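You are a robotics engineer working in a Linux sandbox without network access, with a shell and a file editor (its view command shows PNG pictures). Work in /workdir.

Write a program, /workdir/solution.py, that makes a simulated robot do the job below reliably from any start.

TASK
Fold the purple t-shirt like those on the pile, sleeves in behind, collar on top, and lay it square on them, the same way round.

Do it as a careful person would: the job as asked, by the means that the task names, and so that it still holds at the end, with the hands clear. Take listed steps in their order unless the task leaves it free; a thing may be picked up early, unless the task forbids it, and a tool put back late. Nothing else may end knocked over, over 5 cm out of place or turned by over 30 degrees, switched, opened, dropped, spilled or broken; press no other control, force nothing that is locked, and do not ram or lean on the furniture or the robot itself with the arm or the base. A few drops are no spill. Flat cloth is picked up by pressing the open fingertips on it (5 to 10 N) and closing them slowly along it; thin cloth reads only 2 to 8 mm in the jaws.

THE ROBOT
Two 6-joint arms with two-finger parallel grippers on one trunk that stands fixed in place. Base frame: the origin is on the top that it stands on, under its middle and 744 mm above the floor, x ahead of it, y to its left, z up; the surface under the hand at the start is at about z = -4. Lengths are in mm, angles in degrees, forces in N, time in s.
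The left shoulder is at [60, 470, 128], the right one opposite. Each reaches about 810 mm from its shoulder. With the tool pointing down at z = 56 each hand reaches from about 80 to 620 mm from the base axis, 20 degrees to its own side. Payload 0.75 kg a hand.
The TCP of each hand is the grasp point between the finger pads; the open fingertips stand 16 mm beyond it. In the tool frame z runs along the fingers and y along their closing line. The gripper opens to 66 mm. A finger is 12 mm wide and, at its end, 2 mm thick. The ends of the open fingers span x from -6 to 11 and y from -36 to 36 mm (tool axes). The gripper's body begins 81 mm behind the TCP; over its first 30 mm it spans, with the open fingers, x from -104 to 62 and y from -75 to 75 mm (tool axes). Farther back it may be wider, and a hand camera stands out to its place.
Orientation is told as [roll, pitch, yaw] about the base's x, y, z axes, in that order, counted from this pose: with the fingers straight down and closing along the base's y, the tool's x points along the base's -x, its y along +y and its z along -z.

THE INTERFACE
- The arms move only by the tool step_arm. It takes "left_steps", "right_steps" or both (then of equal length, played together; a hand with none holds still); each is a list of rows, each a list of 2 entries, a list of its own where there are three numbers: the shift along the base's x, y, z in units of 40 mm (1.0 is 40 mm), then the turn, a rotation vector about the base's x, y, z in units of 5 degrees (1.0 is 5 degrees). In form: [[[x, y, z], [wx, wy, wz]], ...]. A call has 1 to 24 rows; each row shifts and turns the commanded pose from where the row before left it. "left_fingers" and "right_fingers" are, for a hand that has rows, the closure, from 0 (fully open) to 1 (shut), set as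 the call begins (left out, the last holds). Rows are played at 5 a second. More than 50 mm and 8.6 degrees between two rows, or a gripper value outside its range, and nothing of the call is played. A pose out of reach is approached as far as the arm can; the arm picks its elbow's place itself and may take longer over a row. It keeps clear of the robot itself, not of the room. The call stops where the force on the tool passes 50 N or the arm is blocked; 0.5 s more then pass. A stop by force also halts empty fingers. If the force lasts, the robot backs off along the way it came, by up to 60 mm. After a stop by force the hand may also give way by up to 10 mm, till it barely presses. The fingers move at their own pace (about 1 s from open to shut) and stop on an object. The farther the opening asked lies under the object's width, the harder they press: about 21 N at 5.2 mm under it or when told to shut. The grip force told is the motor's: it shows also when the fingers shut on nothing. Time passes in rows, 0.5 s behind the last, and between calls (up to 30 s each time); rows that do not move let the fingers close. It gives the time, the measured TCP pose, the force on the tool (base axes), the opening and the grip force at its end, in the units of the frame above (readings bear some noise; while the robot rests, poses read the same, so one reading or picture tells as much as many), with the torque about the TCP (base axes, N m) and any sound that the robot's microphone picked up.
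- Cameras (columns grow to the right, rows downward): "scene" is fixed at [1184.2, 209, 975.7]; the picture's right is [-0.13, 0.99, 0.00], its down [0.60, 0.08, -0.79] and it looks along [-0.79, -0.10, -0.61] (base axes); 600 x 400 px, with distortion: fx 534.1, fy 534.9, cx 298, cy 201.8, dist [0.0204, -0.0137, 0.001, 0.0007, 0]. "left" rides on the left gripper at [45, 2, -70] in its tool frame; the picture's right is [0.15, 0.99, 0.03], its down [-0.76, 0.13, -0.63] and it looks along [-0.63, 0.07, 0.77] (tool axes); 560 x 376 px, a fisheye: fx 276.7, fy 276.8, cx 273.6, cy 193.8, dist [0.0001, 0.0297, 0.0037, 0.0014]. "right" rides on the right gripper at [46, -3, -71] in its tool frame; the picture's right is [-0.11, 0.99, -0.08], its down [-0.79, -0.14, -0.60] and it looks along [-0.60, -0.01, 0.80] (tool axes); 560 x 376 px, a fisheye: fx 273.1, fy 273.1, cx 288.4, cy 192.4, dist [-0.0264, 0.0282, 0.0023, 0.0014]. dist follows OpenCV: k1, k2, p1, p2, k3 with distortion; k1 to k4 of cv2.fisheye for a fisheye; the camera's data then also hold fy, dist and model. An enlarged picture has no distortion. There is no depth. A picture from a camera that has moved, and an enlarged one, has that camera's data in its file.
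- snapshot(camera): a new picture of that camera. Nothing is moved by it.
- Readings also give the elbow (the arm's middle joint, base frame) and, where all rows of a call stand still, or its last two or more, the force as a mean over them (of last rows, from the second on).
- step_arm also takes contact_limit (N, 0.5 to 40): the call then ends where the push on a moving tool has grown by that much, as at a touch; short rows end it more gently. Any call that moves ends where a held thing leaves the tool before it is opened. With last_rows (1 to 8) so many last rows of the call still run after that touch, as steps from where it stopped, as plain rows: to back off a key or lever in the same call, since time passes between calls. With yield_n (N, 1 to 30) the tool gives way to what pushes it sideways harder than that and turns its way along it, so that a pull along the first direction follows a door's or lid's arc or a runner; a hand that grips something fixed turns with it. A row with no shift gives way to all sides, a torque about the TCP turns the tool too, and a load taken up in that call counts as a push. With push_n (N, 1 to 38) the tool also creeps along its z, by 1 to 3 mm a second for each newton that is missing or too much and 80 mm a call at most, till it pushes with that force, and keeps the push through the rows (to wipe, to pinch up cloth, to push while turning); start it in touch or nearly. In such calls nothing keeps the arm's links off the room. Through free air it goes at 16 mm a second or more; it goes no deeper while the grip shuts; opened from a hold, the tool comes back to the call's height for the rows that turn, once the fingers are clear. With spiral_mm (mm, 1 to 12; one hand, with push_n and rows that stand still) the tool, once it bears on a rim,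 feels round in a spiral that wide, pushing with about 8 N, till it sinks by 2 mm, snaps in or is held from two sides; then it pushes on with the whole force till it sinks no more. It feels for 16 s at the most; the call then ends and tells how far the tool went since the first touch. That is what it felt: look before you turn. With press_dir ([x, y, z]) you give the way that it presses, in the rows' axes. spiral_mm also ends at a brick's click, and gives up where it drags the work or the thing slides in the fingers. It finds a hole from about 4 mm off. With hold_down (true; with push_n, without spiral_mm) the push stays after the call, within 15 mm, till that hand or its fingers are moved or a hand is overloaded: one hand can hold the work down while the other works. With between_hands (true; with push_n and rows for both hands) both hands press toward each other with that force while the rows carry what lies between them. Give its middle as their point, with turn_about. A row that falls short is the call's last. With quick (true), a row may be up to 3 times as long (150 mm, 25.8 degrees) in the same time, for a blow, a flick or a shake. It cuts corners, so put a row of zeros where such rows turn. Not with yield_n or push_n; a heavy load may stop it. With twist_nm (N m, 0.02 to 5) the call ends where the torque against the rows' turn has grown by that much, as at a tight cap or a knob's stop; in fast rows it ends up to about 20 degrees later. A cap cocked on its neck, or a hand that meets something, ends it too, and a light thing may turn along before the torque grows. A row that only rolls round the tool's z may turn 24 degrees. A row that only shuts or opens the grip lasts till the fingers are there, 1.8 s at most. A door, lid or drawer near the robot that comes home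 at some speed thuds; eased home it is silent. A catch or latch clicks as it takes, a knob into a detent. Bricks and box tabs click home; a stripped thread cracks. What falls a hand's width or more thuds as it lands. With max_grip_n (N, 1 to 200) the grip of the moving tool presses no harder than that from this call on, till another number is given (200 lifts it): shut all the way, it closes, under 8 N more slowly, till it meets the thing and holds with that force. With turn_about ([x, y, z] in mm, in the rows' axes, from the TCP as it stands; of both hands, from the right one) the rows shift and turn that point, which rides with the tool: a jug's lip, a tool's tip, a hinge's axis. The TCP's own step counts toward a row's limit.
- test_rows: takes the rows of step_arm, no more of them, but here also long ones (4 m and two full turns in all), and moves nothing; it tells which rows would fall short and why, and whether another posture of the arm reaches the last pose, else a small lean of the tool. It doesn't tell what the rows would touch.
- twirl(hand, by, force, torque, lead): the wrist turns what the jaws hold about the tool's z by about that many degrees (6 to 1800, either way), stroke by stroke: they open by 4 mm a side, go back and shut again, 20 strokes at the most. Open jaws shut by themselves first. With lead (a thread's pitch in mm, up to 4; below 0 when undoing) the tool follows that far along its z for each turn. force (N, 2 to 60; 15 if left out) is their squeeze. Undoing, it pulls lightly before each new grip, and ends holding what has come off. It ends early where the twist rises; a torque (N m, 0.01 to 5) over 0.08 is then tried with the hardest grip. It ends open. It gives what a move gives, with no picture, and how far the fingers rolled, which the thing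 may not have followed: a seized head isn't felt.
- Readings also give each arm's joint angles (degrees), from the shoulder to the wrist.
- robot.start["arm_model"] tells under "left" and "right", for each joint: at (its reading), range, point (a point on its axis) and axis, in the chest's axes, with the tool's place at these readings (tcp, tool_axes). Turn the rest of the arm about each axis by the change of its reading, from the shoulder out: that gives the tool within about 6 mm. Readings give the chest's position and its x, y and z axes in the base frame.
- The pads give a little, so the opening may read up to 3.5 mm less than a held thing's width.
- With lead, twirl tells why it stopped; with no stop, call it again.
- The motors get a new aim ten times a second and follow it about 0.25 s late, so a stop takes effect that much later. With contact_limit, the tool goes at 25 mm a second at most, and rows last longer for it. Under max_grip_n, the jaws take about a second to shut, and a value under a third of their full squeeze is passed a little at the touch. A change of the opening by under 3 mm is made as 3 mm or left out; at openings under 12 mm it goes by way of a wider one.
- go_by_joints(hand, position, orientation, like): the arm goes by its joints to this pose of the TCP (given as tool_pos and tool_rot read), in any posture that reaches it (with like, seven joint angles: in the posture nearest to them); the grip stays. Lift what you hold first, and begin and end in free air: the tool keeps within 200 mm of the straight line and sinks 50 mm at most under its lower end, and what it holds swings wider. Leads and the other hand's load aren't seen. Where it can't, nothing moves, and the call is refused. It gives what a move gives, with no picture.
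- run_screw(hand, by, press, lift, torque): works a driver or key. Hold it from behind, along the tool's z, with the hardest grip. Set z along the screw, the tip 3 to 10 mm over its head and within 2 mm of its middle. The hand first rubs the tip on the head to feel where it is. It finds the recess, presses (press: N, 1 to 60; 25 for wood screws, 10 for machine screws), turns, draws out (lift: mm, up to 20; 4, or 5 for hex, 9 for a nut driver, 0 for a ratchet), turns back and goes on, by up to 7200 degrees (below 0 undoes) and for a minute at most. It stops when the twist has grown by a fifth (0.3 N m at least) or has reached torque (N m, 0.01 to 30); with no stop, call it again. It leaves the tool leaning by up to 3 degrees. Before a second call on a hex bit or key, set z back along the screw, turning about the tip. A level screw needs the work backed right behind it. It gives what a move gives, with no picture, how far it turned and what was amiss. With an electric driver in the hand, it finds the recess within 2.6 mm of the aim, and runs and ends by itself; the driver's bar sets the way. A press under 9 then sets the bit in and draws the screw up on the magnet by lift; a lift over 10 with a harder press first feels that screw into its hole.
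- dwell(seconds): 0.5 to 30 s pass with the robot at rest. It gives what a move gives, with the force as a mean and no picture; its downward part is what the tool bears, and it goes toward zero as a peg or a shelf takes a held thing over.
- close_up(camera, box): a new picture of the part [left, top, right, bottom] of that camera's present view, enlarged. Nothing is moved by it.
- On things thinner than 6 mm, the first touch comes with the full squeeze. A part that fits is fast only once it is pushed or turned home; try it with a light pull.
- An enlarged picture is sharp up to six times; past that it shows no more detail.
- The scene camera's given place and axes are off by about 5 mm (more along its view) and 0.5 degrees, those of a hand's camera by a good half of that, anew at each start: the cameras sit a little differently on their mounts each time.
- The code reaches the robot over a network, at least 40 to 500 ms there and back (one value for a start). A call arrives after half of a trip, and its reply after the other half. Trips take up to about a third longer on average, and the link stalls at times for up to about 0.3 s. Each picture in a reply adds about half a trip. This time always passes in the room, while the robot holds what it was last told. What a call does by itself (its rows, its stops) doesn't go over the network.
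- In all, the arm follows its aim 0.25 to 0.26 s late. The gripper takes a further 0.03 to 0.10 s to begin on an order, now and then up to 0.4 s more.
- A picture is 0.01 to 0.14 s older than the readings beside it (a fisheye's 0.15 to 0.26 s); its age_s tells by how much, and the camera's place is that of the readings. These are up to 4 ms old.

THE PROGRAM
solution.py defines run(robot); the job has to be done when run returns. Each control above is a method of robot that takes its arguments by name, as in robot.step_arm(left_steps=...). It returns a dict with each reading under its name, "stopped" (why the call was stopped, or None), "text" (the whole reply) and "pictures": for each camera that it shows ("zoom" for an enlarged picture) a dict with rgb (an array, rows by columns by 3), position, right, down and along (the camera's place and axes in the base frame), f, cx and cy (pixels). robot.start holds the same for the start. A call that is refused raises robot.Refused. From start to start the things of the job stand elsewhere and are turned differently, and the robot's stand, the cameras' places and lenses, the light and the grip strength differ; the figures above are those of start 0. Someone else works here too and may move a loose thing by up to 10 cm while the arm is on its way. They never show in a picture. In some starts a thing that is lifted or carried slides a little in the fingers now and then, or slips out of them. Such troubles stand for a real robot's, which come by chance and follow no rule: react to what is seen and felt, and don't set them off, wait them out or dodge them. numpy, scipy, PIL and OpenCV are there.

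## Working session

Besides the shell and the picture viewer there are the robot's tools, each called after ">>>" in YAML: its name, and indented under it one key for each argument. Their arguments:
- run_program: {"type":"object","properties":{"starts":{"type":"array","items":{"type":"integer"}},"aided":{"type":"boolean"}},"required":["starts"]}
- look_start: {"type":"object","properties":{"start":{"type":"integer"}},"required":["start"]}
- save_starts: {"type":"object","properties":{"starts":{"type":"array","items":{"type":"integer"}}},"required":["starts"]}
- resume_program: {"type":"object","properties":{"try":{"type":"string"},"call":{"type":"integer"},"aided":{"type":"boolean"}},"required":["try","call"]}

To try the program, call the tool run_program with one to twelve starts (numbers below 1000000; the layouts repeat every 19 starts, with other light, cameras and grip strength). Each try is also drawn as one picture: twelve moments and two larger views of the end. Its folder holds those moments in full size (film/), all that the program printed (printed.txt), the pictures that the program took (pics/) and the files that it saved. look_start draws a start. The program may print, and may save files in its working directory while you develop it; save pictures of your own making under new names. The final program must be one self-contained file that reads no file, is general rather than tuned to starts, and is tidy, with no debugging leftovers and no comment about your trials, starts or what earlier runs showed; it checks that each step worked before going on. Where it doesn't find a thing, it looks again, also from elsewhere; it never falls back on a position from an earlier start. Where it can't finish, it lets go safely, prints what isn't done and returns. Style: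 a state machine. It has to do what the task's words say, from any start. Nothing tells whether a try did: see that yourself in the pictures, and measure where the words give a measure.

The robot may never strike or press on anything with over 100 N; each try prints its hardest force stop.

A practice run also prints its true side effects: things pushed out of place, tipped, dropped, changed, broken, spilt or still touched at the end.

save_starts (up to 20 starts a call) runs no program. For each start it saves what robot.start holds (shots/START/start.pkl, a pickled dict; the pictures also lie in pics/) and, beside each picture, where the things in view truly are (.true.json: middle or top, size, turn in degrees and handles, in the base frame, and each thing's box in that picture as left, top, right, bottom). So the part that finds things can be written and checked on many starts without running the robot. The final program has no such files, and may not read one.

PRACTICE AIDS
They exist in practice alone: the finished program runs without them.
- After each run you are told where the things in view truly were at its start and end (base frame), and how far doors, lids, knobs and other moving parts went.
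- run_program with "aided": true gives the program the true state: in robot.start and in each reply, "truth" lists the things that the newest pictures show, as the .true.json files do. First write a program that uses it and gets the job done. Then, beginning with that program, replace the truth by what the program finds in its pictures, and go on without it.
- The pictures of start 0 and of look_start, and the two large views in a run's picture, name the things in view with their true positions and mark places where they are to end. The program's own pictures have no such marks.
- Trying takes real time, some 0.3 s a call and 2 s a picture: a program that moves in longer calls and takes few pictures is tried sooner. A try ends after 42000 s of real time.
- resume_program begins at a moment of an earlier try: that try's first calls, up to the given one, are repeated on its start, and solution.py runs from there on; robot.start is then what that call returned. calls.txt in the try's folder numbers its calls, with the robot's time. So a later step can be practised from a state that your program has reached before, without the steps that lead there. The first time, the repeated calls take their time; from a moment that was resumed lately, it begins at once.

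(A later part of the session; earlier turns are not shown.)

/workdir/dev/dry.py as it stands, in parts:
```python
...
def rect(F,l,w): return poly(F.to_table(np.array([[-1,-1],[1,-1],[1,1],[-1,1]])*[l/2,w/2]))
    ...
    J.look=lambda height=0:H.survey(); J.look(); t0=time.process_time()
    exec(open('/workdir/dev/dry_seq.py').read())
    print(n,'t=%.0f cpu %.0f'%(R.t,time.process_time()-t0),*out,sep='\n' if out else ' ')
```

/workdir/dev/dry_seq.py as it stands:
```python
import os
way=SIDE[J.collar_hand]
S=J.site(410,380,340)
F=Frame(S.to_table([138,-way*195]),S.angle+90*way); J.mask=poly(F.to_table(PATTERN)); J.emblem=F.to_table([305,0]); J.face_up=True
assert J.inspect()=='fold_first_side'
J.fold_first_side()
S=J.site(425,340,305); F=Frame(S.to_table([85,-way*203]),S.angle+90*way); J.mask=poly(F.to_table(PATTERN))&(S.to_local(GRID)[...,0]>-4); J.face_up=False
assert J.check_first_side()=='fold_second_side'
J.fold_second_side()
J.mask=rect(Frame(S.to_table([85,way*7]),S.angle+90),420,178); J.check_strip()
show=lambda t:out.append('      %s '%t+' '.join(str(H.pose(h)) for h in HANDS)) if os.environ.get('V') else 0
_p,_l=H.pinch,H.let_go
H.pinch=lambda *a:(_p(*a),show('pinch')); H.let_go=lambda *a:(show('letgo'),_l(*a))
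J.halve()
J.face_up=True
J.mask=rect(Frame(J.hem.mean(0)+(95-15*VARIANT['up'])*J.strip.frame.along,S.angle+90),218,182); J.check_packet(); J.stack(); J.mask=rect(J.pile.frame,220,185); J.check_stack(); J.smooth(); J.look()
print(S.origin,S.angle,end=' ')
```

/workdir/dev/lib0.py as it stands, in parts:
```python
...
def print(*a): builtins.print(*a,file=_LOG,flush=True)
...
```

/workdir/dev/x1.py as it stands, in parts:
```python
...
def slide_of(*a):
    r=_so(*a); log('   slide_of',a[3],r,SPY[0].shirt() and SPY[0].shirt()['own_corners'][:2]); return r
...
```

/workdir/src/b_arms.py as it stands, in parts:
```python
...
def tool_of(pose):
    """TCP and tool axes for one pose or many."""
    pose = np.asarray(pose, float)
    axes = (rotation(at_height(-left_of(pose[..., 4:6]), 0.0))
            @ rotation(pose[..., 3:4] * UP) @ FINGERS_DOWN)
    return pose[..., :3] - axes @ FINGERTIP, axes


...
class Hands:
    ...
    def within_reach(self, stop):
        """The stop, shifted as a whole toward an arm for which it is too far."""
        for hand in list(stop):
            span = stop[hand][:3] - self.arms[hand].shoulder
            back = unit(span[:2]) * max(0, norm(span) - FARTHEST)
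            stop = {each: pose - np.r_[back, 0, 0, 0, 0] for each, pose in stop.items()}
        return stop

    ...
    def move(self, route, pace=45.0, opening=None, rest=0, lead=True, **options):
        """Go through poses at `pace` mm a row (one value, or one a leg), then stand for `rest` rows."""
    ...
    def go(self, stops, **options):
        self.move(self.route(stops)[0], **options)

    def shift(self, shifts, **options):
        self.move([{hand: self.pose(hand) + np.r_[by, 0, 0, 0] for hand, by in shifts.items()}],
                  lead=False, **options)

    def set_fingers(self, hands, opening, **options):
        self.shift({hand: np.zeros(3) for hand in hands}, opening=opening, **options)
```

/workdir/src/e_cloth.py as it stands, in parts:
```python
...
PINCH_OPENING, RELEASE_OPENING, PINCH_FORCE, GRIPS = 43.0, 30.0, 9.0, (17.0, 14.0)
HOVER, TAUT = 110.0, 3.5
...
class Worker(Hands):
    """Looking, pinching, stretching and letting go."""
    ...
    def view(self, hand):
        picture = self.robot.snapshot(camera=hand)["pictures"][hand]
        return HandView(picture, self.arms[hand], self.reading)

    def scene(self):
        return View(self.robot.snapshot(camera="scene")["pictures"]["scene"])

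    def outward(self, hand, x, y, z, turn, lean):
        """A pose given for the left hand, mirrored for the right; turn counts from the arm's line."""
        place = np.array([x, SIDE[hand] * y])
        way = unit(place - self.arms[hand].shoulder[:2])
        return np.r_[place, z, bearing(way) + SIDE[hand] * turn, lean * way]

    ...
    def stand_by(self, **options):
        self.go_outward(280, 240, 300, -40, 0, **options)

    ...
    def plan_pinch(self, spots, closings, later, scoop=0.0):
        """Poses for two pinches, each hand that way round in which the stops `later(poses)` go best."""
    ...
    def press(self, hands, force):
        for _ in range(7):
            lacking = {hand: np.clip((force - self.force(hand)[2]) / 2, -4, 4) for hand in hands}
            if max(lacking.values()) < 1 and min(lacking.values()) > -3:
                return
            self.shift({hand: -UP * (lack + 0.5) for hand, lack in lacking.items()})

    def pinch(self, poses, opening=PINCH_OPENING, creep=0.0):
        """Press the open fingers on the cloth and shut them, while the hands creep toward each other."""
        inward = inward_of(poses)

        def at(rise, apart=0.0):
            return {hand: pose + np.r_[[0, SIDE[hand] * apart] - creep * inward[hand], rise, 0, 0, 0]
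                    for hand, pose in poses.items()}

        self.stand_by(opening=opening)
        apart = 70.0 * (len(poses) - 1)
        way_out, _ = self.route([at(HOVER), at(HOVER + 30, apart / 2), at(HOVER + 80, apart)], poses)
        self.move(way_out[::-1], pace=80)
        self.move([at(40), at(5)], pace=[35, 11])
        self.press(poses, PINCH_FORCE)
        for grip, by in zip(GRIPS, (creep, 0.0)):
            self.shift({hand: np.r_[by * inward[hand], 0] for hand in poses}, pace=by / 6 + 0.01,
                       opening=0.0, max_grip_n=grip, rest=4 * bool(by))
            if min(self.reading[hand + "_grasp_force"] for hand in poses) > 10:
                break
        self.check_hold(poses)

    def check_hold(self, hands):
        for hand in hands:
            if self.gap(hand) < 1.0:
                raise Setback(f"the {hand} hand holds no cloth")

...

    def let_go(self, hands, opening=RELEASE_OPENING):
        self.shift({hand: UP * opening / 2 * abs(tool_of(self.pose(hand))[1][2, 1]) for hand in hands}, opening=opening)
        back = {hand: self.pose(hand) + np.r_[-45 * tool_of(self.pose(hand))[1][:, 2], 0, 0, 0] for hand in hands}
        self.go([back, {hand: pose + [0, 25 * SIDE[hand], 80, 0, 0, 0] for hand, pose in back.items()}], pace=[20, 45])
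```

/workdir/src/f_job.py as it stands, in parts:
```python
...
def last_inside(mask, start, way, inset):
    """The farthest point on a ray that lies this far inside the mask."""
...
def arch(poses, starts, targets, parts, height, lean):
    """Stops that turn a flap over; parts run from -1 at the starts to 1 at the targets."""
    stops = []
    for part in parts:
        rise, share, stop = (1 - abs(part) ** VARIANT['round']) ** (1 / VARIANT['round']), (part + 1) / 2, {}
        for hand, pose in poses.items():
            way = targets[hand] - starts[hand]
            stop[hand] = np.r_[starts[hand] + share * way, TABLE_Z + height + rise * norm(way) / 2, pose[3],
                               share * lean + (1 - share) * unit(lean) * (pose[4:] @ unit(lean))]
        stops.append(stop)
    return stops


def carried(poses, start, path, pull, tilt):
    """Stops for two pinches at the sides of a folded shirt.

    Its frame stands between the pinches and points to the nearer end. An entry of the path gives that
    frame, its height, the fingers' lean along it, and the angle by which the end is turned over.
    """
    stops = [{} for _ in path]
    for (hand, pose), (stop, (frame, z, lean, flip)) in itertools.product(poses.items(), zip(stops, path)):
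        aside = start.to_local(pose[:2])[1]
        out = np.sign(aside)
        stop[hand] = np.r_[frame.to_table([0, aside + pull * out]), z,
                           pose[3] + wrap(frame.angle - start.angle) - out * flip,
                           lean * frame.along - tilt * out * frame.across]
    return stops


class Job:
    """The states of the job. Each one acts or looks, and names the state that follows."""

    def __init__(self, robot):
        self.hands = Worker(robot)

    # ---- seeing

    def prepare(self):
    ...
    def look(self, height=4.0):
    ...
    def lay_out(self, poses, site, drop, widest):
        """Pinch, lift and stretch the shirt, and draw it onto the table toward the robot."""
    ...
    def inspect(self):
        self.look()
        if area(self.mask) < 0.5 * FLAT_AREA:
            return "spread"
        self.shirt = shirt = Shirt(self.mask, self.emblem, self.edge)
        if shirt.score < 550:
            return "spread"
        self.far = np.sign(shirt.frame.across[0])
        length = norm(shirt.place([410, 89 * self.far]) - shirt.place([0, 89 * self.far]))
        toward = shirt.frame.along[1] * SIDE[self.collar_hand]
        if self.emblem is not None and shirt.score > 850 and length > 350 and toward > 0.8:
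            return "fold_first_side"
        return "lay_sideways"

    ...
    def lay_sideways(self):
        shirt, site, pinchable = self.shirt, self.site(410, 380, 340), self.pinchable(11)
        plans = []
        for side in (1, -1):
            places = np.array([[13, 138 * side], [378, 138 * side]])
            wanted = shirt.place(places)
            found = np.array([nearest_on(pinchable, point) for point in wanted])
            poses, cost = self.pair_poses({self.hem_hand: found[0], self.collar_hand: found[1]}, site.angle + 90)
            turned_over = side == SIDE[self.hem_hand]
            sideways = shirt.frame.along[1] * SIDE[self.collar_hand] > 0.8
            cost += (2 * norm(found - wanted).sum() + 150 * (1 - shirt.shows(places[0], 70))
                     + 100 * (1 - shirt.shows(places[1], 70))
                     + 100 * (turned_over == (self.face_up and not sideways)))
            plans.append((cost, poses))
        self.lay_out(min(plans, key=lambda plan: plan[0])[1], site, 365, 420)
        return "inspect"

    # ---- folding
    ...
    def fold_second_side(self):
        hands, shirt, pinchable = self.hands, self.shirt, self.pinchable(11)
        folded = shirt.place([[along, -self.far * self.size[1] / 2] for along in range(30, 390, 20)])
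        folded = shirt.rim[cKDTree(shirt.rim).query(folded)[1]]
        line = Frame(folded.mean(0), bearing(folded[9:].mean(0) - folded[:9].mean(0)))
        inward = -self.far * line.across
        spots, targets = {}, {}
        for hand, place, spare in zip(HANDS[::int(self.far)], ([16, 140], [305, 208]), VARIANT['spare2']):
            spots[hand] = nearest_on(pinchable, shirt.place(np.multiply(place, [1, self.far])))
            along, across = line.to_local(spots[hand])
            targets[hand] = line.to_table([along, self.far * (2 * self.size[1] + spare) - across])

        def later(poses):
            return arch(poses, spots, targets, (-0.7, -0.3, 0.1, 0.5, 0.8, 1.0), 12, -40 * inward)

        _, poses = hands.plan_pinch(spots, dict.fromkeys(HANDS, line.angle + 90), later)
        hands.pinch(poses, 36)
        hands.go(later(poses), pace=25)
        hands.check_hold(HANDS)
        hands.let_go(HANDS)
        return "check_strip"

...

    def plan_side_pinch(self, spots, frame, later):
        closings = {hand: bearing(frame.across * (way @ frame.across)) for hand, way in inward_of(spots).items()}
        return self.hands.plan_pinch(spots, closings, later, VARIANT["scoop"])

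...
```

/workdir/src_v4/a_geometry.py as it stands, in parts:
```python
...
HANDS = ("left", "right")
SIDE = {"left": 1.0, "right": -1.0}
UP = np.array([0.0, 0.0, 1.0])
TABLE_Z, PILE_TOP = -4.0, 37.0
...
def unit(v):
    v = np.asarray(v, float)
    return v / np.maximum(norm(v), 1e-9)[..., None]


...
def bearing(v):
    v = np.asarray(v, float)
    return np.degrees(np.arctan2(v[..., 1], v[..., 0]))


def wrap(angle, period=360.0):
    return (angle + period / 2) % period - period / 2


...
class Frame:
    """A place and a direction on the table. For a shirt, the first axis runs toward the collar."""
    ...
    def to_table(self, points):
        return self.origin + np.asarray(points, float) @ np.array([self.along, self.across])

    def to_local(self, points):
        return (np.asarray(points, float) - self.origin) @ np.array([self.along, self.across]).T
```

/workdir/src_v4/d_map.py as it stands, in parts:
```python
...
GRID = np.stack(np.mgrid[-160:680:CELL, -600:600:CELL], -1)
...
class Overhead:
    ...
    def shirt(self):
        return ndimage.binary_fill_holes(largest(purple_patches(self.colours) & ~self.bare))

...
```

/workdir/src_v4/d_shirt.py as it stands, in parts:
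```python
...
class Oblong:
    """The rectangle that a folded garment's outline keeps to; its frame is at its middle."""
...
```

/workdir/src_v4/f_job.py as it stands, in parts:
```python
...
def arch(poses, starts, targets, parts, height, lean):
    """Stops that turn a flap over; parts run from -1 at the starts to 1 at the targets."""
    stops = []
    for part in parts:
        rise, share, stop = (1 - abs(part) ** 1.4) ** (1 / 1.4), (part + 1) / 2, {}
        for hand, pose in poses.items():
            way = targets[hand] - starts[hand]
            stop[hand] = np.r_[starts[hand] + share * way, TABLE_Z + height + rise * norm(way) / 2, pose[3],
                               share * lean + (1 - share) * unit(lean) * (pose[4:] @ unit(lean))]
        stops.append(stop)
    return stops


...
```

View /workdir/m.png

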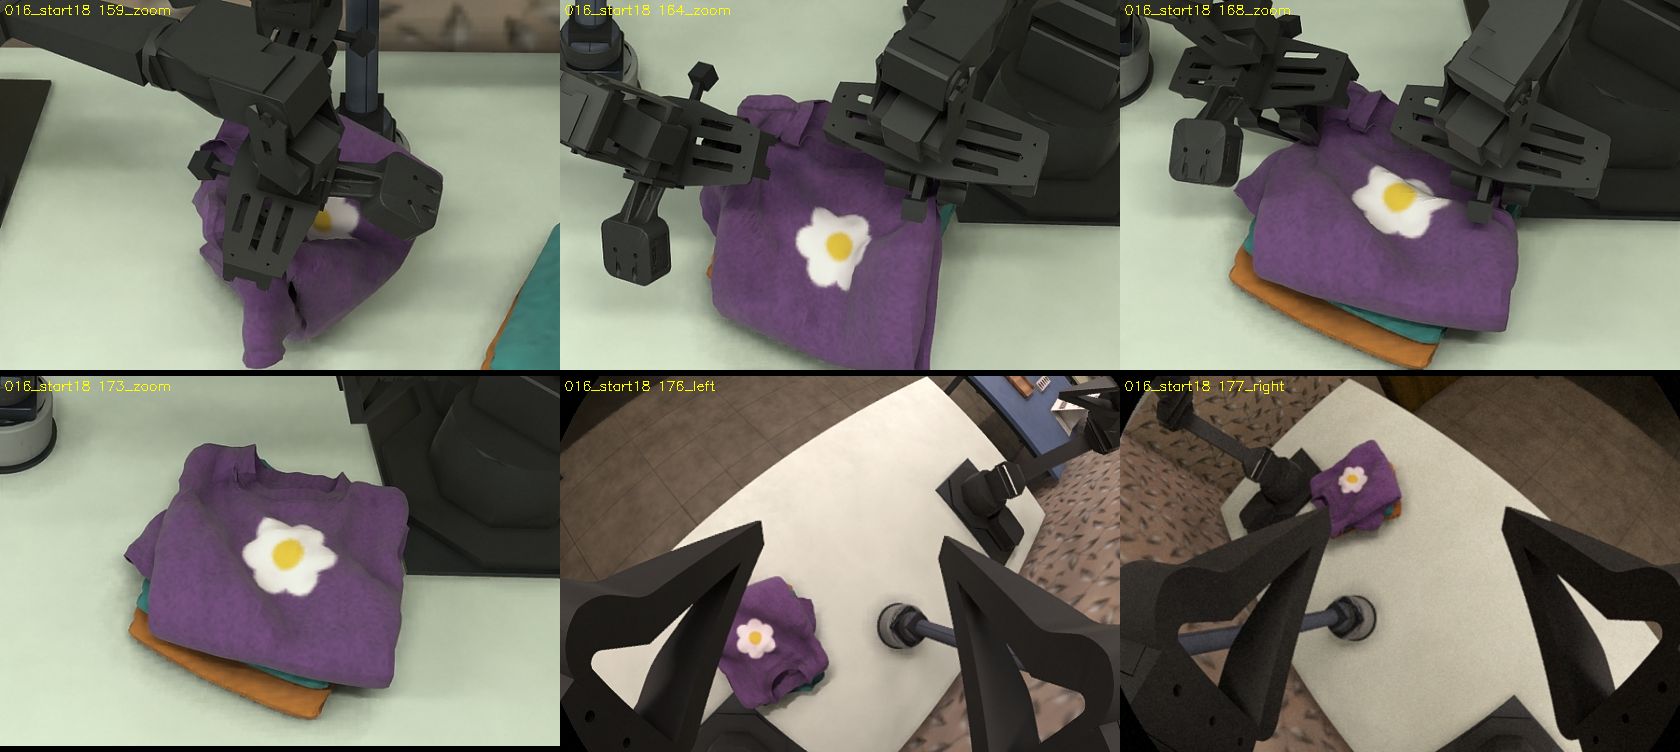

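```bash
cd /workdir; cp -r src src_v5; python - <<'EOF'
import re
p='src/e_cloth.py'; s=open(p).read()
old=s[s.index('    def pinch(self, poses'):s.index('    def check_hold')]
new='''    def pinch(self, poses, opening=PINCH_OPENING, creeps=None):
        """Press the open fingers on the cloth and shut them, while the hands creep on to their poses."""
        creeps = {hand: np.r_[creeps[hand] if creeps else [0, 0], 0] for hand in poses}

        def at(rise, apart=0.0):
            return {hand: pose + np.r_[[0, SIDE[hand] * apart, rise] - creeps[hand], 0, 0, 0]
                    for hand, pose in poses.items()}

        self.stand_by(opening=opening)
        apart = 70.0 * (len(poses) - 1)
        way_out, _ = self.route([at(HOVER), at(HOVER + 30, apart / 2), at(HOVER + 80, apart)], poses)
        self.move(way_out[::-1], pace=80)
        self.move([at(40), at(5)], pace=[35, 11])
        self.press(poses, PINCH_FORCE)
        by = max(map(norm, creeps.values()))
        self.shift(creeps, pace=by / 6 + 0.01, opening=0.0, max_grip_n=GRIPS[0], rest=4 * bool(by))
        if min(self.reading[hand + "_grasp_force"] for hand in poses) < 10:
            self.set_fingers(poses, 0.0, max_grip_n=GRIPS[1])
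        self.check_hold(poses)

'''
s=s.replace(old,new)
old=s[s.index('    def let_go'):]
new='''    def let_go(self, hands, opening=RELEASE_OPENING, sweep=None):
        """Open and draw back; with a sweep, the fingers first brush the cloth's edge flat."""
        self.shift({hand: UP * opening / 2 * abs(tool_of(self.pose(hand))[1][2, 1]) for hand in hands}, opening=opening)
        if sweep is not None:
            self.go([self.within_reach({hand: self.pose(hand) + np.r_[sweep, 0, 0, 0, 0] for hand in hands})], pace=15)
        back = {hand: self.pose(hand) + np.r_[-45 * tool_of(self.pose(hand))[1][:, 2], 0, 0, 0] for hand in hands}
        self.go([back, {hand: pose + [0, 25 * SIDE[hand], 80, 0, 0, 0] for hand, pose in back.items()}], pace=[20, 45])


'''
s=s.replace(old,new); open(p,'w').write(s)

p='src/f_job.py'; s=open(p).read()
s=s.replace("shirt.score > 850 and","shirt.score > 1200 - 100 * self.lays and")
s=s.replace('''        self.hands = Worker(robot)
''','''        self.hands = Worker(robot)
        self.lays = 0
''')
s=s.replace('''        self.lay_out(min(plans, key=lambda plan: plan[0])[1], site, 365, 420)
''','''        self.lay_out(min(plans, key=lambda plan: plan[0])[1], site, 365, 420)
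        self.lays += 1
''')
s=s.replace("(1 - abs(part) ** VARIANT['round']) ** (1 / VARIANT['round'])","(1 - abs(part) ** 1.4) ** (1 / 1.4)").replace("VARIANT['spare2']","(25, 42)")
old=s[s.index('def carried'):s.index('class Job')]
new='''def carried(poses, start, path, pull, tilt):
    """Stops for two pinches at the sides of a folded shirt.

    Its frame stands between the pinches and points to the nearer end. An entry of the path gives that
    frame, its height, and the fingers' lean along it.
    """
    asides = {hand: start.to_local(pose[:2])[1] for hand, pose in poses.items()}
    return [{hand: np.r_[frame.to_table([0, aside + pull * np.sign(aside)]), z,
                         poses[hand][3] + wrap(frame.angle - start.angle),
                         lean * frame.along - tilt * np.sign(aside) * frame.across]
             for hand, aside in asides.items()} for frame, z, lean in path]


'''
s=s.replace(old,new)
old=s[s.index('    def plan_side_pinch'):]
new='''    def corners(self, frame, half, inset, depth):
        """Places inside the two corners at the end toward which the frame points."""
        sides = self.sides(frame, half - 55, inset)
        end = min(frame.to_local(last_inside(self.mask, side, frame.along, 0))[0] for side in sides)
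        return sides + (end - depth - half + 55) * frame.along

    def halve(self):
        hands, strip, length = self.hands, self.strip.frame, self.strip.size[0]
        corners = self.corners(strip, length / 2, 18, 19)
        creeps = dict.fromkeys(HANDS, -5 * strip.along)
        if VARIANT["way"] == "Z":
            return self.transfer(corners, strip.angle, self.pile.frame.angle + 180, 43, [-5 * strip.along] * 2, 2, 5,
                                 [(-40, 120, 0), (-150, 300, 0), (-230, 430, 0)],
                                 [(100, 410, 0), (90, 380, 0), (0, 300, 0), (-105, 215, 0), (-60, 140, 10), (10, 75, 20),
                                  (50, 45, 30), (75, 24, 30)], 35)
        flap = (strip.to_local(corners[0])[0] + length / 2) / 2 - 15
        ahead = min(strip.to_local(self.pile.rim)[:, 0].min() + 45, strip.to_local([0, 0])[0] + 240)
        raised = strip.to_table([max(ahead, 280 - length / 2), 0])
        raised[0] = np.clip(raised[0], 215, 250)
        start, way = Frame(corners.mean(0), strip.angle), Frame(raised, strip.angle)

        def drawn(poses):
            return carried(poses, start, [(Frame(0.7 * start.origin + 0.3 * raised, strip.angle), 100, 0),
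                                          (way, flap, 0)], 2, 5)

        def folded(poses, hem_end):
            line = Frame(hem_end, bearing(raised - hem_end))
            return carried(poses, start, [
                (Frame(line.to_table([VARIANT["short"] + part * flap, 0]), line.angle), 22 + 0.8 * part * flap,
                 35 - 25 * part) for part in (1.0, 0.7, 0.4, 0.15, 0.0)], 2, 5)

        _, poses = min((hands.plan_pinch(
            dict(zip(order, corners)), dict.fromkeys(HANDS, strip.angle + 180),
            lambda poses: drawn(poses) + folded(poses, way.to_table([-280, 0])))
            for order in (HANDS, HANDS[::-1])), key=lambda plan: plan[0])
        end = strip.to_local(GRID)[..., 0] < 70 - length / 2
        before = slide_of(hands.scene(), self.mask, end, np.zeros(2))
        hands.pinch(poses, 43, creeps)
        hands.go(drawn(poses), pace=25, rest=1)
        hands.check_hold(HANDS)
        expected = before + way.to_table([-280, 0]) - strip.to_table([-length / 2, 0])
        self.hem = (self.sides(strip, 30 - length / 2, 0) - 30 * strip.along - before
                    + slide_of(hands.scene(), self.mask, end, expected))
        hands.go(folded(poses, self.hem.mean(0)), pace=22)
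        hands.check_hold(HANDS)
        self.peek()
        hands.let_go(HANDS, sweep=-35 * strip.along)
        return "check_packet"

    def check_packet(self):
        self.look(14.0)
        self.packet = Oblong(self.mask, self.strip.frame.angle + 180)
        self.peek(np.r_[self.packet.frame.origin, 20])
        return "stack"

    def stack(self):
        pile, packet, half = self.pile.frame, self.packet.frame, self.packet.size[0] / 2
        hem = packet.to_local(self.hem[::-1])
        if VARIANT["way"] in ("A1", "A2"):
            along = min(hem[:, 0].mean() - 20, half - 45) if VARIANT["way"] == "A1" else min(hem[:, 0].mean(), half - 25) - 24
            upper = packet.to_local(self.sides(packet, along, 0))[:, 1]
            spots = packet.to_table([[along, way * (np.clip(way * under, way * over - 12, way * over) - 22)]
                                     for way, over, under in zip((1, -1), upper, hem[:, 1])])
            drop, end = along + half, along + 4
            lift = [(-10, 70, -20), (-0.6 * drop, PILE_TOP + drop + 20, -20)]
            lay = [(end - 0.95 * drop, drop + 20, -20), (end - 0.8 * drop, 0.8 * drop, -25), (end - 0.45 * drop, 0.5 * drop, -30), (end - 25, 40, -30), (end, 16, -30)]
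            if VARIANT["way"] == "A1":
                lift, lay = ([(a, z, -1.3 * lean) for a, z, lean in path] for path in (lift, lay))
                return self.transfer(spots, packet.angle, pile.angle, 40, [-14 * packet.across, 14 * packet.across], 9, 25, lift, lay, 0)
            return self.transfer(spots, packet.angle, pile.angle, 52, [-8 * packet.along] * 2, 3, 15, lift, lay, 35)
        fold, up = Frame(packet.origin, packet.angle + 180), VARIANT["up"]
        spots = self.corners(fold, half, 24, 24)
        drop, end = 2 * half - 20, 18 - half
        lift = [(-20, 80, 0), (-0.6 * drop, PILE_TOP + drop + 25, 0)]
        lay = [(end + drop + 5, drop + 25, 0), (end + drop, drop - 5, 0), (end + 0.75 * drop, 0.7 * drop, -15 * up), (end + 0.4 * drop, 0.42 * drop, -30 * up),
               (end + 25, 40, -35 * up), (end, 16, -35 * up)]
        return self.transfer(spots, fold.angle, pile.angle + 90 + 90 * up, 52, [-10 * fold.along] * 2, 3, 15, lift, lay, -25)

    def transfer(self, spots, angle, last_angle, opening, creeps, pull, tilt, lift, lay, sweep):
        hands, pile, start = self.hands, self.pile.frame, Frame(spots.mean(0), angle)
        turn = wrap(last_angle - angle)
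        lifted, above = start.to_table([lift[-1][0], 0]), pile.to_table([lay[0][0], 0])
        between = (lifted + above) / 2
        between[0] = max(between[0], 210)
        path = [(Frame(start.to_table([along, 0]), angle), z, lean) for along, z, lean in lift]
        path += [(Frame(place, angle + part * turn), PILE_TOP + lay[0][1], lay[0][2]) for part, place in
                 zip((0.25, 0.5, 0.75), ((lifted + between) / 2, between, (between + above) / 2))]
        path += [(Frame(pile.to_table([along, 0]), last_angle), PILE_TOP + z, lean) for along, z, lean in lay]

        def later(poses):
            return [hands.within_reach(stop) for stop in carried(poses, start, path, pull, tilt)]

        order = HANDS if abs(wrap(last_angle)) < 90 else HANDS[::-1]
        _, poses = hands.plan_pinch(dict(zip(order, spots)), dict(zip(order, bearing(creeps))), later, 6)
        hands.pinch(poses, opening, dict(zip(order, creeps)))
        route, _ = hands.route(later(poses))
        hands.move(route[:len(lift) + 2], pace=30, rest=1)
        hands.check_hold(HANDS)
        self.peek(np.r_[between, lay[0][1] / 2 + 50], 1.2 * lay[0][1])
        hands.move(route[len(lift) + 2:], pace=18)
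        self.peek(np.r_[pile.origin, 50])
        hands.let_go(HANDS, sweep=sweep * pile.along)
        return "check_stack"

    def check_stack(self):
        hands, hand, pile = self.hands, self.pile_hand, self.pile.frame
        self.look(PILE_TOP - TABLE_Z + 12)
        self.peek(np.r_[self.pile.frame.origin, 50])
        place = pile.origin + 25 * unit(pile.origin - hands.arms[hand].shoulder[:2])
        hands.move([{hand: hands.outward(hand, place[0], abs(place[1]), 340, -150, 40)}], pace=90, rest=1)
        hands.view(hand)
        return "done"
'''
s=s.replace(old,new); open(p,'w').write(s)
s=open('dev/dry_seq.py').read()
s=s[:s.index('H.pinch=lambda')]+'''H.pinch=lambda *a:(_p(*a),show('pinch')); H.let_go=lambda *a,**k:(show('letgo'),_l(*a,**k))
if J.halve()=='check_packet':
    J.face_up=True
    J.mask=rect(Frame(J.hem.mean(0)+(95-15*VARIANT['up'])*J.strip.frame.along,S.angle+90),218,182); J.check_packet(); J.stack()
J.mask=rect(J.pile.frame,220,185); J.check_stack()
print(S.origin,S.angle,VARIANT['way'],end=' ')
'''
open('dev/dry_seq.py','w').write(s)
EOF
cat > dev/e14.py <<'EOF'
VARIANT={}
WAYS={0:'A2',4:'F1',6:'A1',18:'F2',9:'A2',7:'F2',20:'F1',8:'A1',12:'F2',15:'Z',13:'Z',3:'F1'}
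LIMIT={'spread':2,'lay_sideways':4,'fold_first_side':2}; WALL=3000
def variant(n):
    import os
    way=os.environ.get('WAY',WAYS.get(n,'F1'))
    return dict(way=way, up=-1 if way=='F2' else 1, short={'F2':48}.get(way,18))
EOF
sh dev/dry.sh e14
```

```text
[135. -80.] 0.0 A2 0 t=101 cpu 5
[135. 110.] 0.0 F1 1 t=103 cpu 4
[105. -90.] 0.0 F1 2 t=102 cpu 5
[ 135. -130.] -5.0 F1 3 t=103 cpu 5
[ 135. -120.] 0.0 F1 4 t=102 cpu 5
[135. 120.] 0.0 F1 5 t=101 cpu 5
[135. 80.] 0.0 A1 6 t=99 cpu 4
[135. 80.] 0.0 F2 7
t=102 cpu 4
 transfer<stack [0, 0, 0, 0, 0, 0, 0, 0, 0, 0, 2, 7, 6, 14] {'left': ([ 187 -306 53 74 -0 -64.]), 'right': ([ 265 -423 53 124 9 22.])}
 let_go<<lambda><transfer [13, 10] {'left': ([ 187 -306 57 74 -0 -64.]), 'right': ([ 265 -423 58 124 9 22.])}
 let_go<<lambda><transfer [10, 10] {'left': ([ 165 -310 57 74 -0 -64.]), 'right': ([ 243 -427 58 124 9 22.])}
[ 85. -120.] 0.0 A1 8 t=100 cpu 5
[ 165. -120.] 0.0 A2 9 t=100 cpu 4
[ 125. -130.] -5.0 F1 10 t=103 cpu 5
[135. -80.] 0.0 F1 11 t=101 cpu 5
[ 85. -120.] 0.0 F2 12 t=102 cpu 5
[ 135. -100.] 0.0 Z 13
t=86 cpu 3
 transfer<halve [0, 0, 3, 10, 9, 5, 4, 0, 0, 1, 0, 0, 0, 0, 0, 0, 0, 0] {'left': ([ 120 330 447 -273 34 -34.]), 'right': ([112 186 447 -73 0 74.])}
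[105. -80.] 0.0 F1 14 t=101 cpu 4
[135. -80.] 0.0 Z 15
t=84 cpu 3
 transfer<halve [0, 0, 0, 9, 4, 0, 0, 0, 0, 0, 0, 0, 0, 0, 0, 0, 0, 0] {'left': ([ 205 374 447 -101 17 -17.]), 'right': ([177 231 447 -71 22 83.])}
[135. -80.] 0.0 F1 16 t=101 cpu 5
[ 115. -100.] 0.0 F1 17 t=101 cpu 5
[ 145. -130.] -5.0 F2 18 t=102 cpu 4
```

```bash
cd /workdir; sed -i "s/9:'A2',7:'F2'/9:'F2',7:'A2'/" dev/e14.py; cd dev; V=1 python dry.py e14 0 4 18 7 | sed 's/  */ /g'; cd ..; cat src/*.py dev/dbg.py dev/x1.py dev/e14.py > solution.py
```

```text
[135. -80.] 0.0 A2 0
t=101 cpu 5
 pinch [290. 117. 1. -0. 0. 0.] [149. 117. 1. 20. 15. 5.]
 letgo [293. -22. 22. 0. 0. 8.] [148. -22. 22. 20. 16. 28.]
 pinch [154. -16. 1. -0. 12. 6.] [287. -16. 1. -0. -16. 6.]
 letgo [222. 391. 53. -99. 8. -14.] [201. 253. 53. -99. 0. 48.]
[ 135. -120.] 0.0 F1 4
t=102 cpu 6
 pinch [290. 77. 1. -0. 0. 0.] [149. 77. 1. -0. 20. -0.]
 letgo [293. -83. 22. 0. -0. -8.] [148. -83. 22. 0. 9. 22.]
 pinch [153. 64. 1. -0. 32. -6.] [288. 64. 1. 10. 17. -3.]
 letgo [274. 307. 53. -85. -34. -18.] [286. 167. 53. -75. -6. 32.]
[ 145. -130.] -5.0 F2 18
t=102 cpu 5
 pinch [ 175. 51. 1. -185. 8. -1.] [317. 39. 1. -5. 4. -0.]
 letgo [ 157. -66. 22. -185. 14. 8.] [303. -79. 22. -5. -2. 35.]
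 pinch [310. 68. 1. -5. -1. -6.] [176. 80. 1. 5. 20. -4.]
 letgo [318. 258. 53. 64. -38. 2.] [256. 132. 53. 74. -25. 29.]
[135. 80.] 0.0 A2 7
t=101 cpu 5
 pinch [ 150. -117. 1. -10. 20. -3.] [ 291. -117. 1. -0. 0. 0.]
 letgo [147. 22. 22. -10. 16. -28.] [292. 22. 22. 0. -0. -8.]
 pinch [153. 16. 1. -0. 16. -6.] [286. 16. 1. -10. -9. -5.]
 letgo [ 316. -236. 53. -56. -0. -64.] [ 393. -352. 53. -66. -33. -4.]
```

>>> run_program:
  starts: [0,4,6,18,9,7,20,8,12,15,13,3]
  aided: true

```text
start 0: the program ran to its end; ended at 229 s after 132 calls; force stops 0; side effects: none; picture: runs/019_start0/film.png
truly, at the start (base frame, mm): purple t-shirt middle [264.0, -166.0, 21.0], its own corners (two of the hem, then the upper outer ends) [[248.0, -156.0, -3.0], [271.0, -219.0, -3.0], [286.0, -258.0, 1.0], [213.0, -81.0, -4.0]], the middle of its top edge [243.0, -279.0, -3.0], 24% lying open; folded t-shirt middle [264.0, 314.0, 27.0], turned 81.0 degrees; folded t-shirt middle [255.0, 316.0, 6.0], turned 78.0 degrees
truly, at the end (base frame, mm): purple t-shirt middle [259.0, 263.0, 45.0], its own corners (two of the hem, then the upper outer ends) [[251.0, 123.0, 11.0], [206.0, 155.0, 13.0], [249.0, 275.0, 65.0], [271.0, 299.0, 48.0]], the middle of its top edge [156.0, 331.0, 39.0], 33% lying open; folded t-shirt middle [247.0, 309.0, 27.0], turned 81.0 degrees; folded t-shirt middle [238.0, 311.0, 6.0], turned 78.0 degrees

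start 4: the program ran to its end; ended at 200 s after 132 calls; force stops 0; side effects: none; picture: runs/019_start4/film.png
truly, at the start (base frame, mm): purple t-shirt middle [282.0, -137.0, 21.0], its own corners (two of the hem, then the upper outer ends) [[267.0, -125.0, -4.0], [283.0, -190.0, -4.0], [293.0, -231.0, 0.0], [239.0, -47.0, -4.0]], the middle of its top edge [249.0, -247.0, -4.0], 24% lying open; folded t-shirt middle [183.0, 228.0, 26.0], turned 95.0 degrees; folded t-shirt middle [171.0, 220.0, 5.0], turned 93.0 degrees
truly, at the end (base frame, mm): purple t-shirt middle [210.0, 239.0, 52.0], its own corners (two of the hem, then the upper outer ends) [[118.0, 243.0, 44.0], [146.0, 313.0, 46.0], [172.0, 219.0, 53.0], [197.0, 130.0, 35.0]], the middle of its top edge [112.0, 243.0, 46.0], 27% lying open; folded t-shirt middle [183.0, 229.0, 26.0], turned 96.0 degrees; folded t-shirt middle [171.0, 220.0, 5.0], turned 93.0 degrees

start 6: the program ran to its end; ended at 235 s after 153 calls; force stops 0; side effects: none; picture: runs/019_start6/film.png
truly, at the start (base frame, mm): purple t-shirt middle [210.0, 207.0, 23.0], its own corners (two of the hem, then the upper outer ends) [[228.0, 201.0, -2.0], [192.0, 257.0, -2.0], [169.0, 292.0, 2.0], [279.0, 136.0, -2.0]], the middle of its top edge [206.0, 322.0, -2.0], 24% lying open; folded t-shirt middle [288.0, -322.0, 28.0], turned -68.0 degrees; folded t-shirt middle [296.0, -309.0, 7.0], turned -71.0 degrees
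truly, at the end (base frame, mm): purple t-shirt middle [274.0, -347.0, 57.0], its own corners (two of the hem, then the upper outer ends) [[346.0, -326.0, 43.0], [387.0, -316.0, 41.0], [257.0, -435.0, 43.0], [232.0, -274.0, 40.0]], the middle of its top edge [360.0, -302.0, 45.0], 24% lying open; folded t-shirt middle [316.0, -309.0, 28.0], turned -68.0 degrees; folded t-shirt middle [306.0, -306.0, 7.0], turned -69.0 degrees

start 18: the program ran to its end; ended at 245 s after 144 calls; force stops 0; side effects: none; picture: runs/019_start18/film.png
truly, at the start (base frame, mm): purple t-shirt middle [223.0, -172.0, 21.0], its own corners (two of the hem, then the upper outer ends) [[205.0, -166.0, -3.0], [242.0, -222.0, -3.0], [266.0, -257.0, 1.0], [153.0, -103.0, -4.0]], the middle of its top edge [230.0, -287.0, -3.0], 24% lying open; folded t-shirt middle [200.0, 238.0, 27.0], turned 64.0 degrees; folded t-shirt middle [191.0, 234.0, 5.0], turned 61.0 degrees
truly, at the end (base frame, mm): purple t-shirt middle [229.0, 224.0, 51.0], its own corners (two of the hem, then the upper outer ends) [[152.0, 229.0, 40.0], [183.0, 334.0, 46.0], [200.0, 217.0, 42.0], [199.0, 270.0, 66.0]], the middle of its top edge [116.0, 276.0, 39.0], 30% lying open; folded t-shirt middle [209.0, 228.0, 27.0], turned 67.0 degrees; folded t-shirt middle [193.0, 232.0, 5.0], turned 61.0 degrees

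start 9: the program ran to its end; ended at 238 s after 163 calls; force stops 0; side effects: none; picture: runs/019_start9/film.png
truly, at the start (base frame, mm): purple t-shirt middle [216.0, -266.0, 16.0], its own corners (two of the hem, then the upper outer ends) [[198.0, -259.0, -9.0], [231.0, -317.0, -8.0], [252.0, -354.0, -4.0], [151.0, -191.0, -9.0]], the middle of its top edge [214.0, -381.0, -8.0], 24% lying open; folded t-shirt middle [168.0, 229.0, 21.0], turned 113.0 degrees; folded t-shirt middle [160.0, 217.0, 0.0], turned 110.0 degrees
truly, at the end (base frame, mm): purple t-shirt middle [183.0, 247.0, 45.0], its own corners (two of the hem, then the upper outer ends) [[141.0, 191.0, 37.0], [124.0, 259.0, 44.0], [123.0, 227.0, 36.0], [119.0, 245.0, 53.0]], the middle of its top edge [79.0, 187.0, 33.0], 30% lying open; folded t-shirt middle [168.0, 229.0, 21.0], turned 113.0 degrees; folded t-shirt middle [160.0, 217.0, 0.0], turned 110.0 degrees

start 7: the program ran to its end; ended at 242 s after 155 calls; force stops 0; side effects: none; picture: runs/019_start7/film.png
truly, at the start (base frame, mm): purple t-shirt middle [225.0, 194.0, 24.0], its own corners (two of the hem, then the upper outer ends) [[244.0, 190.0, 0.0], [202.0, 243.0, 0.0], [176.0, 275.0, 4.0], [300.0, 130.0, 0.0]], the middle of its top edge [210.0, 308.0, 0.0], 24% lying open; folded t-shirt middle [309.0, -325.0, 30.0], turned -56.0 degrees; folded t-shirt middle [315.0, -320.0, 9.0], turned -59.0 degrees
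truly, at the end (base frame, mm): purple t-shirt middle [304.0, -335.0, 57.0], its own corners (two of the hem, then the upper outer ends) [[361.0, -256.0, 46.0], [421.0, -316.0, 55.0], [313.0, -348.0, 51.0], [338.0, -336.0, 54.0]], the middle of its top edge [401.0, -303.0, 61.0], 26% lying open; folded t-shirt middle [310.0, -324.0, 30.0], turned -57.0 degrees; folded t-shirt middle [316.0, -319.0, 9.0], turned -60.0 degrees

start 20: the program ran to its end; ended at 305 s after 163 calls; force stops 0; side effects: none; picture: runs/019_start20/film.png
truly, at the start (base frame, mm): purple t-shirt middle [240.0, 282.0, 19.0], its own corners (two of the hem, then the upper outer ends) [[258.0, 274.0, -6.0], [227.0, 334.0, -6.0], [208.0, 371.0, -2.0], [301.0, 204.0, -6.0]], the middle of its top edge [247.0, 397.0, -6.0], 24% lying open; folded t-shirt middle [141.0, -242.0, 24.0], turned -113.0 degrees; folded t-shirt middle [150.0, -242.0, 3.0], turned -116.0 degrees
truly, at the end (base frame, mm): purple t-shirt middle [97.0, -243.0, 47.0], its own corners (two of the hem, then the upper outer ends) [[181.0, -230.0, 40.0], [160.0, -356.0, 48.0], [43.0, -261.0, 46.0], [147.0, -226.0, 45.0]], the middle of its top edge [192.0, -312.0, 43.0], 28% lying open; folded t-shirt middle [141.0, -243.0, 24.0], turned -113.0 degrees; folded t-shirt middle [150.0, -242.0, 3.0], turned -116.0 degrees

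start 8: the program ran to its end; ended at 257 s after 163 calls; force stops 0; side effects: none; picture: runs/019_start8/film.png
truly, at the start (base frame, mm): purple t-shirt middle [112.0, -152.0, 25.0], its own corners (two of the hem, then the upper outer ends) [[99.0, -138.0, 0.0], [105.0, -205.0, 1.0], [109.0, -247.0, 5.0], [85.0, -57.0, 0.0]], the middle of its top edge [62.0, -256.0, 1.0], 24% lying open
truly, at the end (base frame, mm): purple t-shirt middle [131.0, 259.0, 58.0], its own corners (two of the hem, then the upper outer ends) [[51.0, 264.0, 43.0], [22.0, 289.0, 42.0], [139.0, 255.0, 45.0], [175.0, 172.0, 42.0]], the middle of its top edge [47.0, 195.0, 43.0], 27% lying open; folded t-shirt middle [121.0, 239.0, 30.0], turned 107.0 degrees; folded t-shirt middle [113.0, 233.0, 9.0], turned 105.0 degrees

start 12: the program ran to its end; ended at 240 s after 149 calls; force stops 0; side effects: none; picture: runs/019_start12/film.png
truly, at the start (base frame, mm): purple t-shirt middle [118.0, -214.0, 17.0], its own corners (two of the hem, then the upper outer ends) [[99.0, -213.0, -7.0], [150.0, -256.0, -7.0], [183.0, -283.0, -3.0], [31.0, -166.0, -8.0]], the middle of its top edge [157.0, -322.0, -7.0], 24% lying open; folded t-shirt middle [115.0, 228.0, 23.0], turned 95.0 degrees; folded t-shirt middle [103.0, 221.0, 2.0], turned 92.0 degrees
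truly, at the end (base frame, mm): purple t-shirt middle [130.0, 243.0, 49.0], its own corners (two of the hem, then the upper outer ends) [[61.0, 173.0, 45.0], [58.0, 298.0, 38.0], [92.0, 230.0, 38.0], [72.0, 289.0, 50.0]], the middle of its top edge [4.0, 227.0, 35.0], 29% lying open; folded t-shirt middle [115.0, 228.0, 23.0], turned 95.0 degrees; folded t-shirt middle [103.0, 221.0, 2.0], turned 92.0 degrees

start 15: the program ran to its end; ended at 174 s after 111 calls; force stops 0; side effects: none; picture: runs/019_start15/film.png
truly, at the start (base frame, mm): purple t-shirt middle [212.0, -200.0, 25.0], its own corners (two of the hem, then the upper outer ends) [[197.0, -189.0, 1.0], [216.0, -253.0, 1.0], [229.0, -294.0, 5.0], [166.0, -113.0, 1.0]], the middle of its top edge [185.0, -312.0, 1.0], 24% lying open; folded t-shirt middle [283.0, 284.0, 31.0], turned 79.0 degrees; folded t-shirt middle [273.0, 289.0, 10.0], turned 77.0 degrees
truly, at the end (base frame, mm): purple t-shirt middle [250.0, 281.0, 54.0], its own corners (two of the hem, then the upper outer ends) [[149.0, 318.0, 48.0], [203.0, 413.0, 12.0], [270.0, 269.0, 46.0], [243.0, 176.0, 54.0]], the middle of its top edge [188.0, 277.0, 72.0], 30% lying open; folded t-shirt middle [283.0, 284.0, 31.0], turned 79.0 degrees; folded t-shirt middle [273.0, 289.0, 10.0], turned 77.0 degrees

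start 13: the program ran to its end; ended at 193 s after 124 calls; force stops 0; side effects: none; picture: runs/019_start13/film.png
truly, at the start (base frame, mm): purple t-shirt middle [260.0, -225.0, 25.0], its own corners (two of the hem, then the upper outer ends) [[242.0, -225.0, 1.0], [292.0, -268.0, 1.0], [325.0, -295.0, 5.0], [174.0, -177.0, 1.0]], the middle of its top edge [299.0, -334.0, 1.0], 24% lying open; folded t-shirt middle [210.0, 253.0, 31.0], turned 87.0 degrees; folded t-shirt middle [200.0, 255.0, 10.0], turned 84.0 degrees
truly, at the end (base frame, mm): purple t-shirt middle [189.0, 258.0, 56.0], its own corners (two of the hem, then the upper outer ends) [[69.0, 205.0, 3.0], [94.0, 326.0, 49.0], [200.0, 312.0, 60.0], [241.0, 144.0, 54.0]], the middle of its top edge [150.0, 234.0, 84.0], 27% lying open; folded t-shirt middle [210.0, 253.0, 31.0], turned 87.0 degrees; folded t-shirt middle [200.0, 255.0, 10.0], turned 84.0 degrees

start 3: the program ran to its end; ended at 206 s after 138 calls; force stops 0; side effects: none; picture: runs/019_start3/film.png
truly, at the start (base frame, mm): purple t-shirt middle [229.0, -240.0, 21.0], its own corners (two of the hem, then the upper outer ends) [[213.0, -229.0, -3.0], [234.0, -293.0, -3.0], [247.0, -333.0, 1.0], [180.0, -154.0, -4.0]], the middle of its top edge [205.0, -352.0, -3.0], 24% lying open; folded t-shirt middle [250.0, 224.0, 27.0], turned 71.0 degrees; folded t-shirt middle [240.0, 225.0, 6.0], turned 68.0 degrees
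truly, at the end (base frame, mm): purple t-shirt middle [275.0, 204.0, 50.0], its own corners (two of the hem, then the upper outer ends) [[147.0, 190.0, 46.0], [199.0, 271.0, 43.0], [195.0, 229.0, 44.0], [317.0, 157.0, 50.0]], the middle of its top edge [174.0, 170.0, 65.0], 29% lying open; folded t-shirt middle [267.0, 206.0, 27.0], turned 81.0 degrees; folded t-shirt middle [256.0, 210.0, 6.0], turned 77.0 degrees
```

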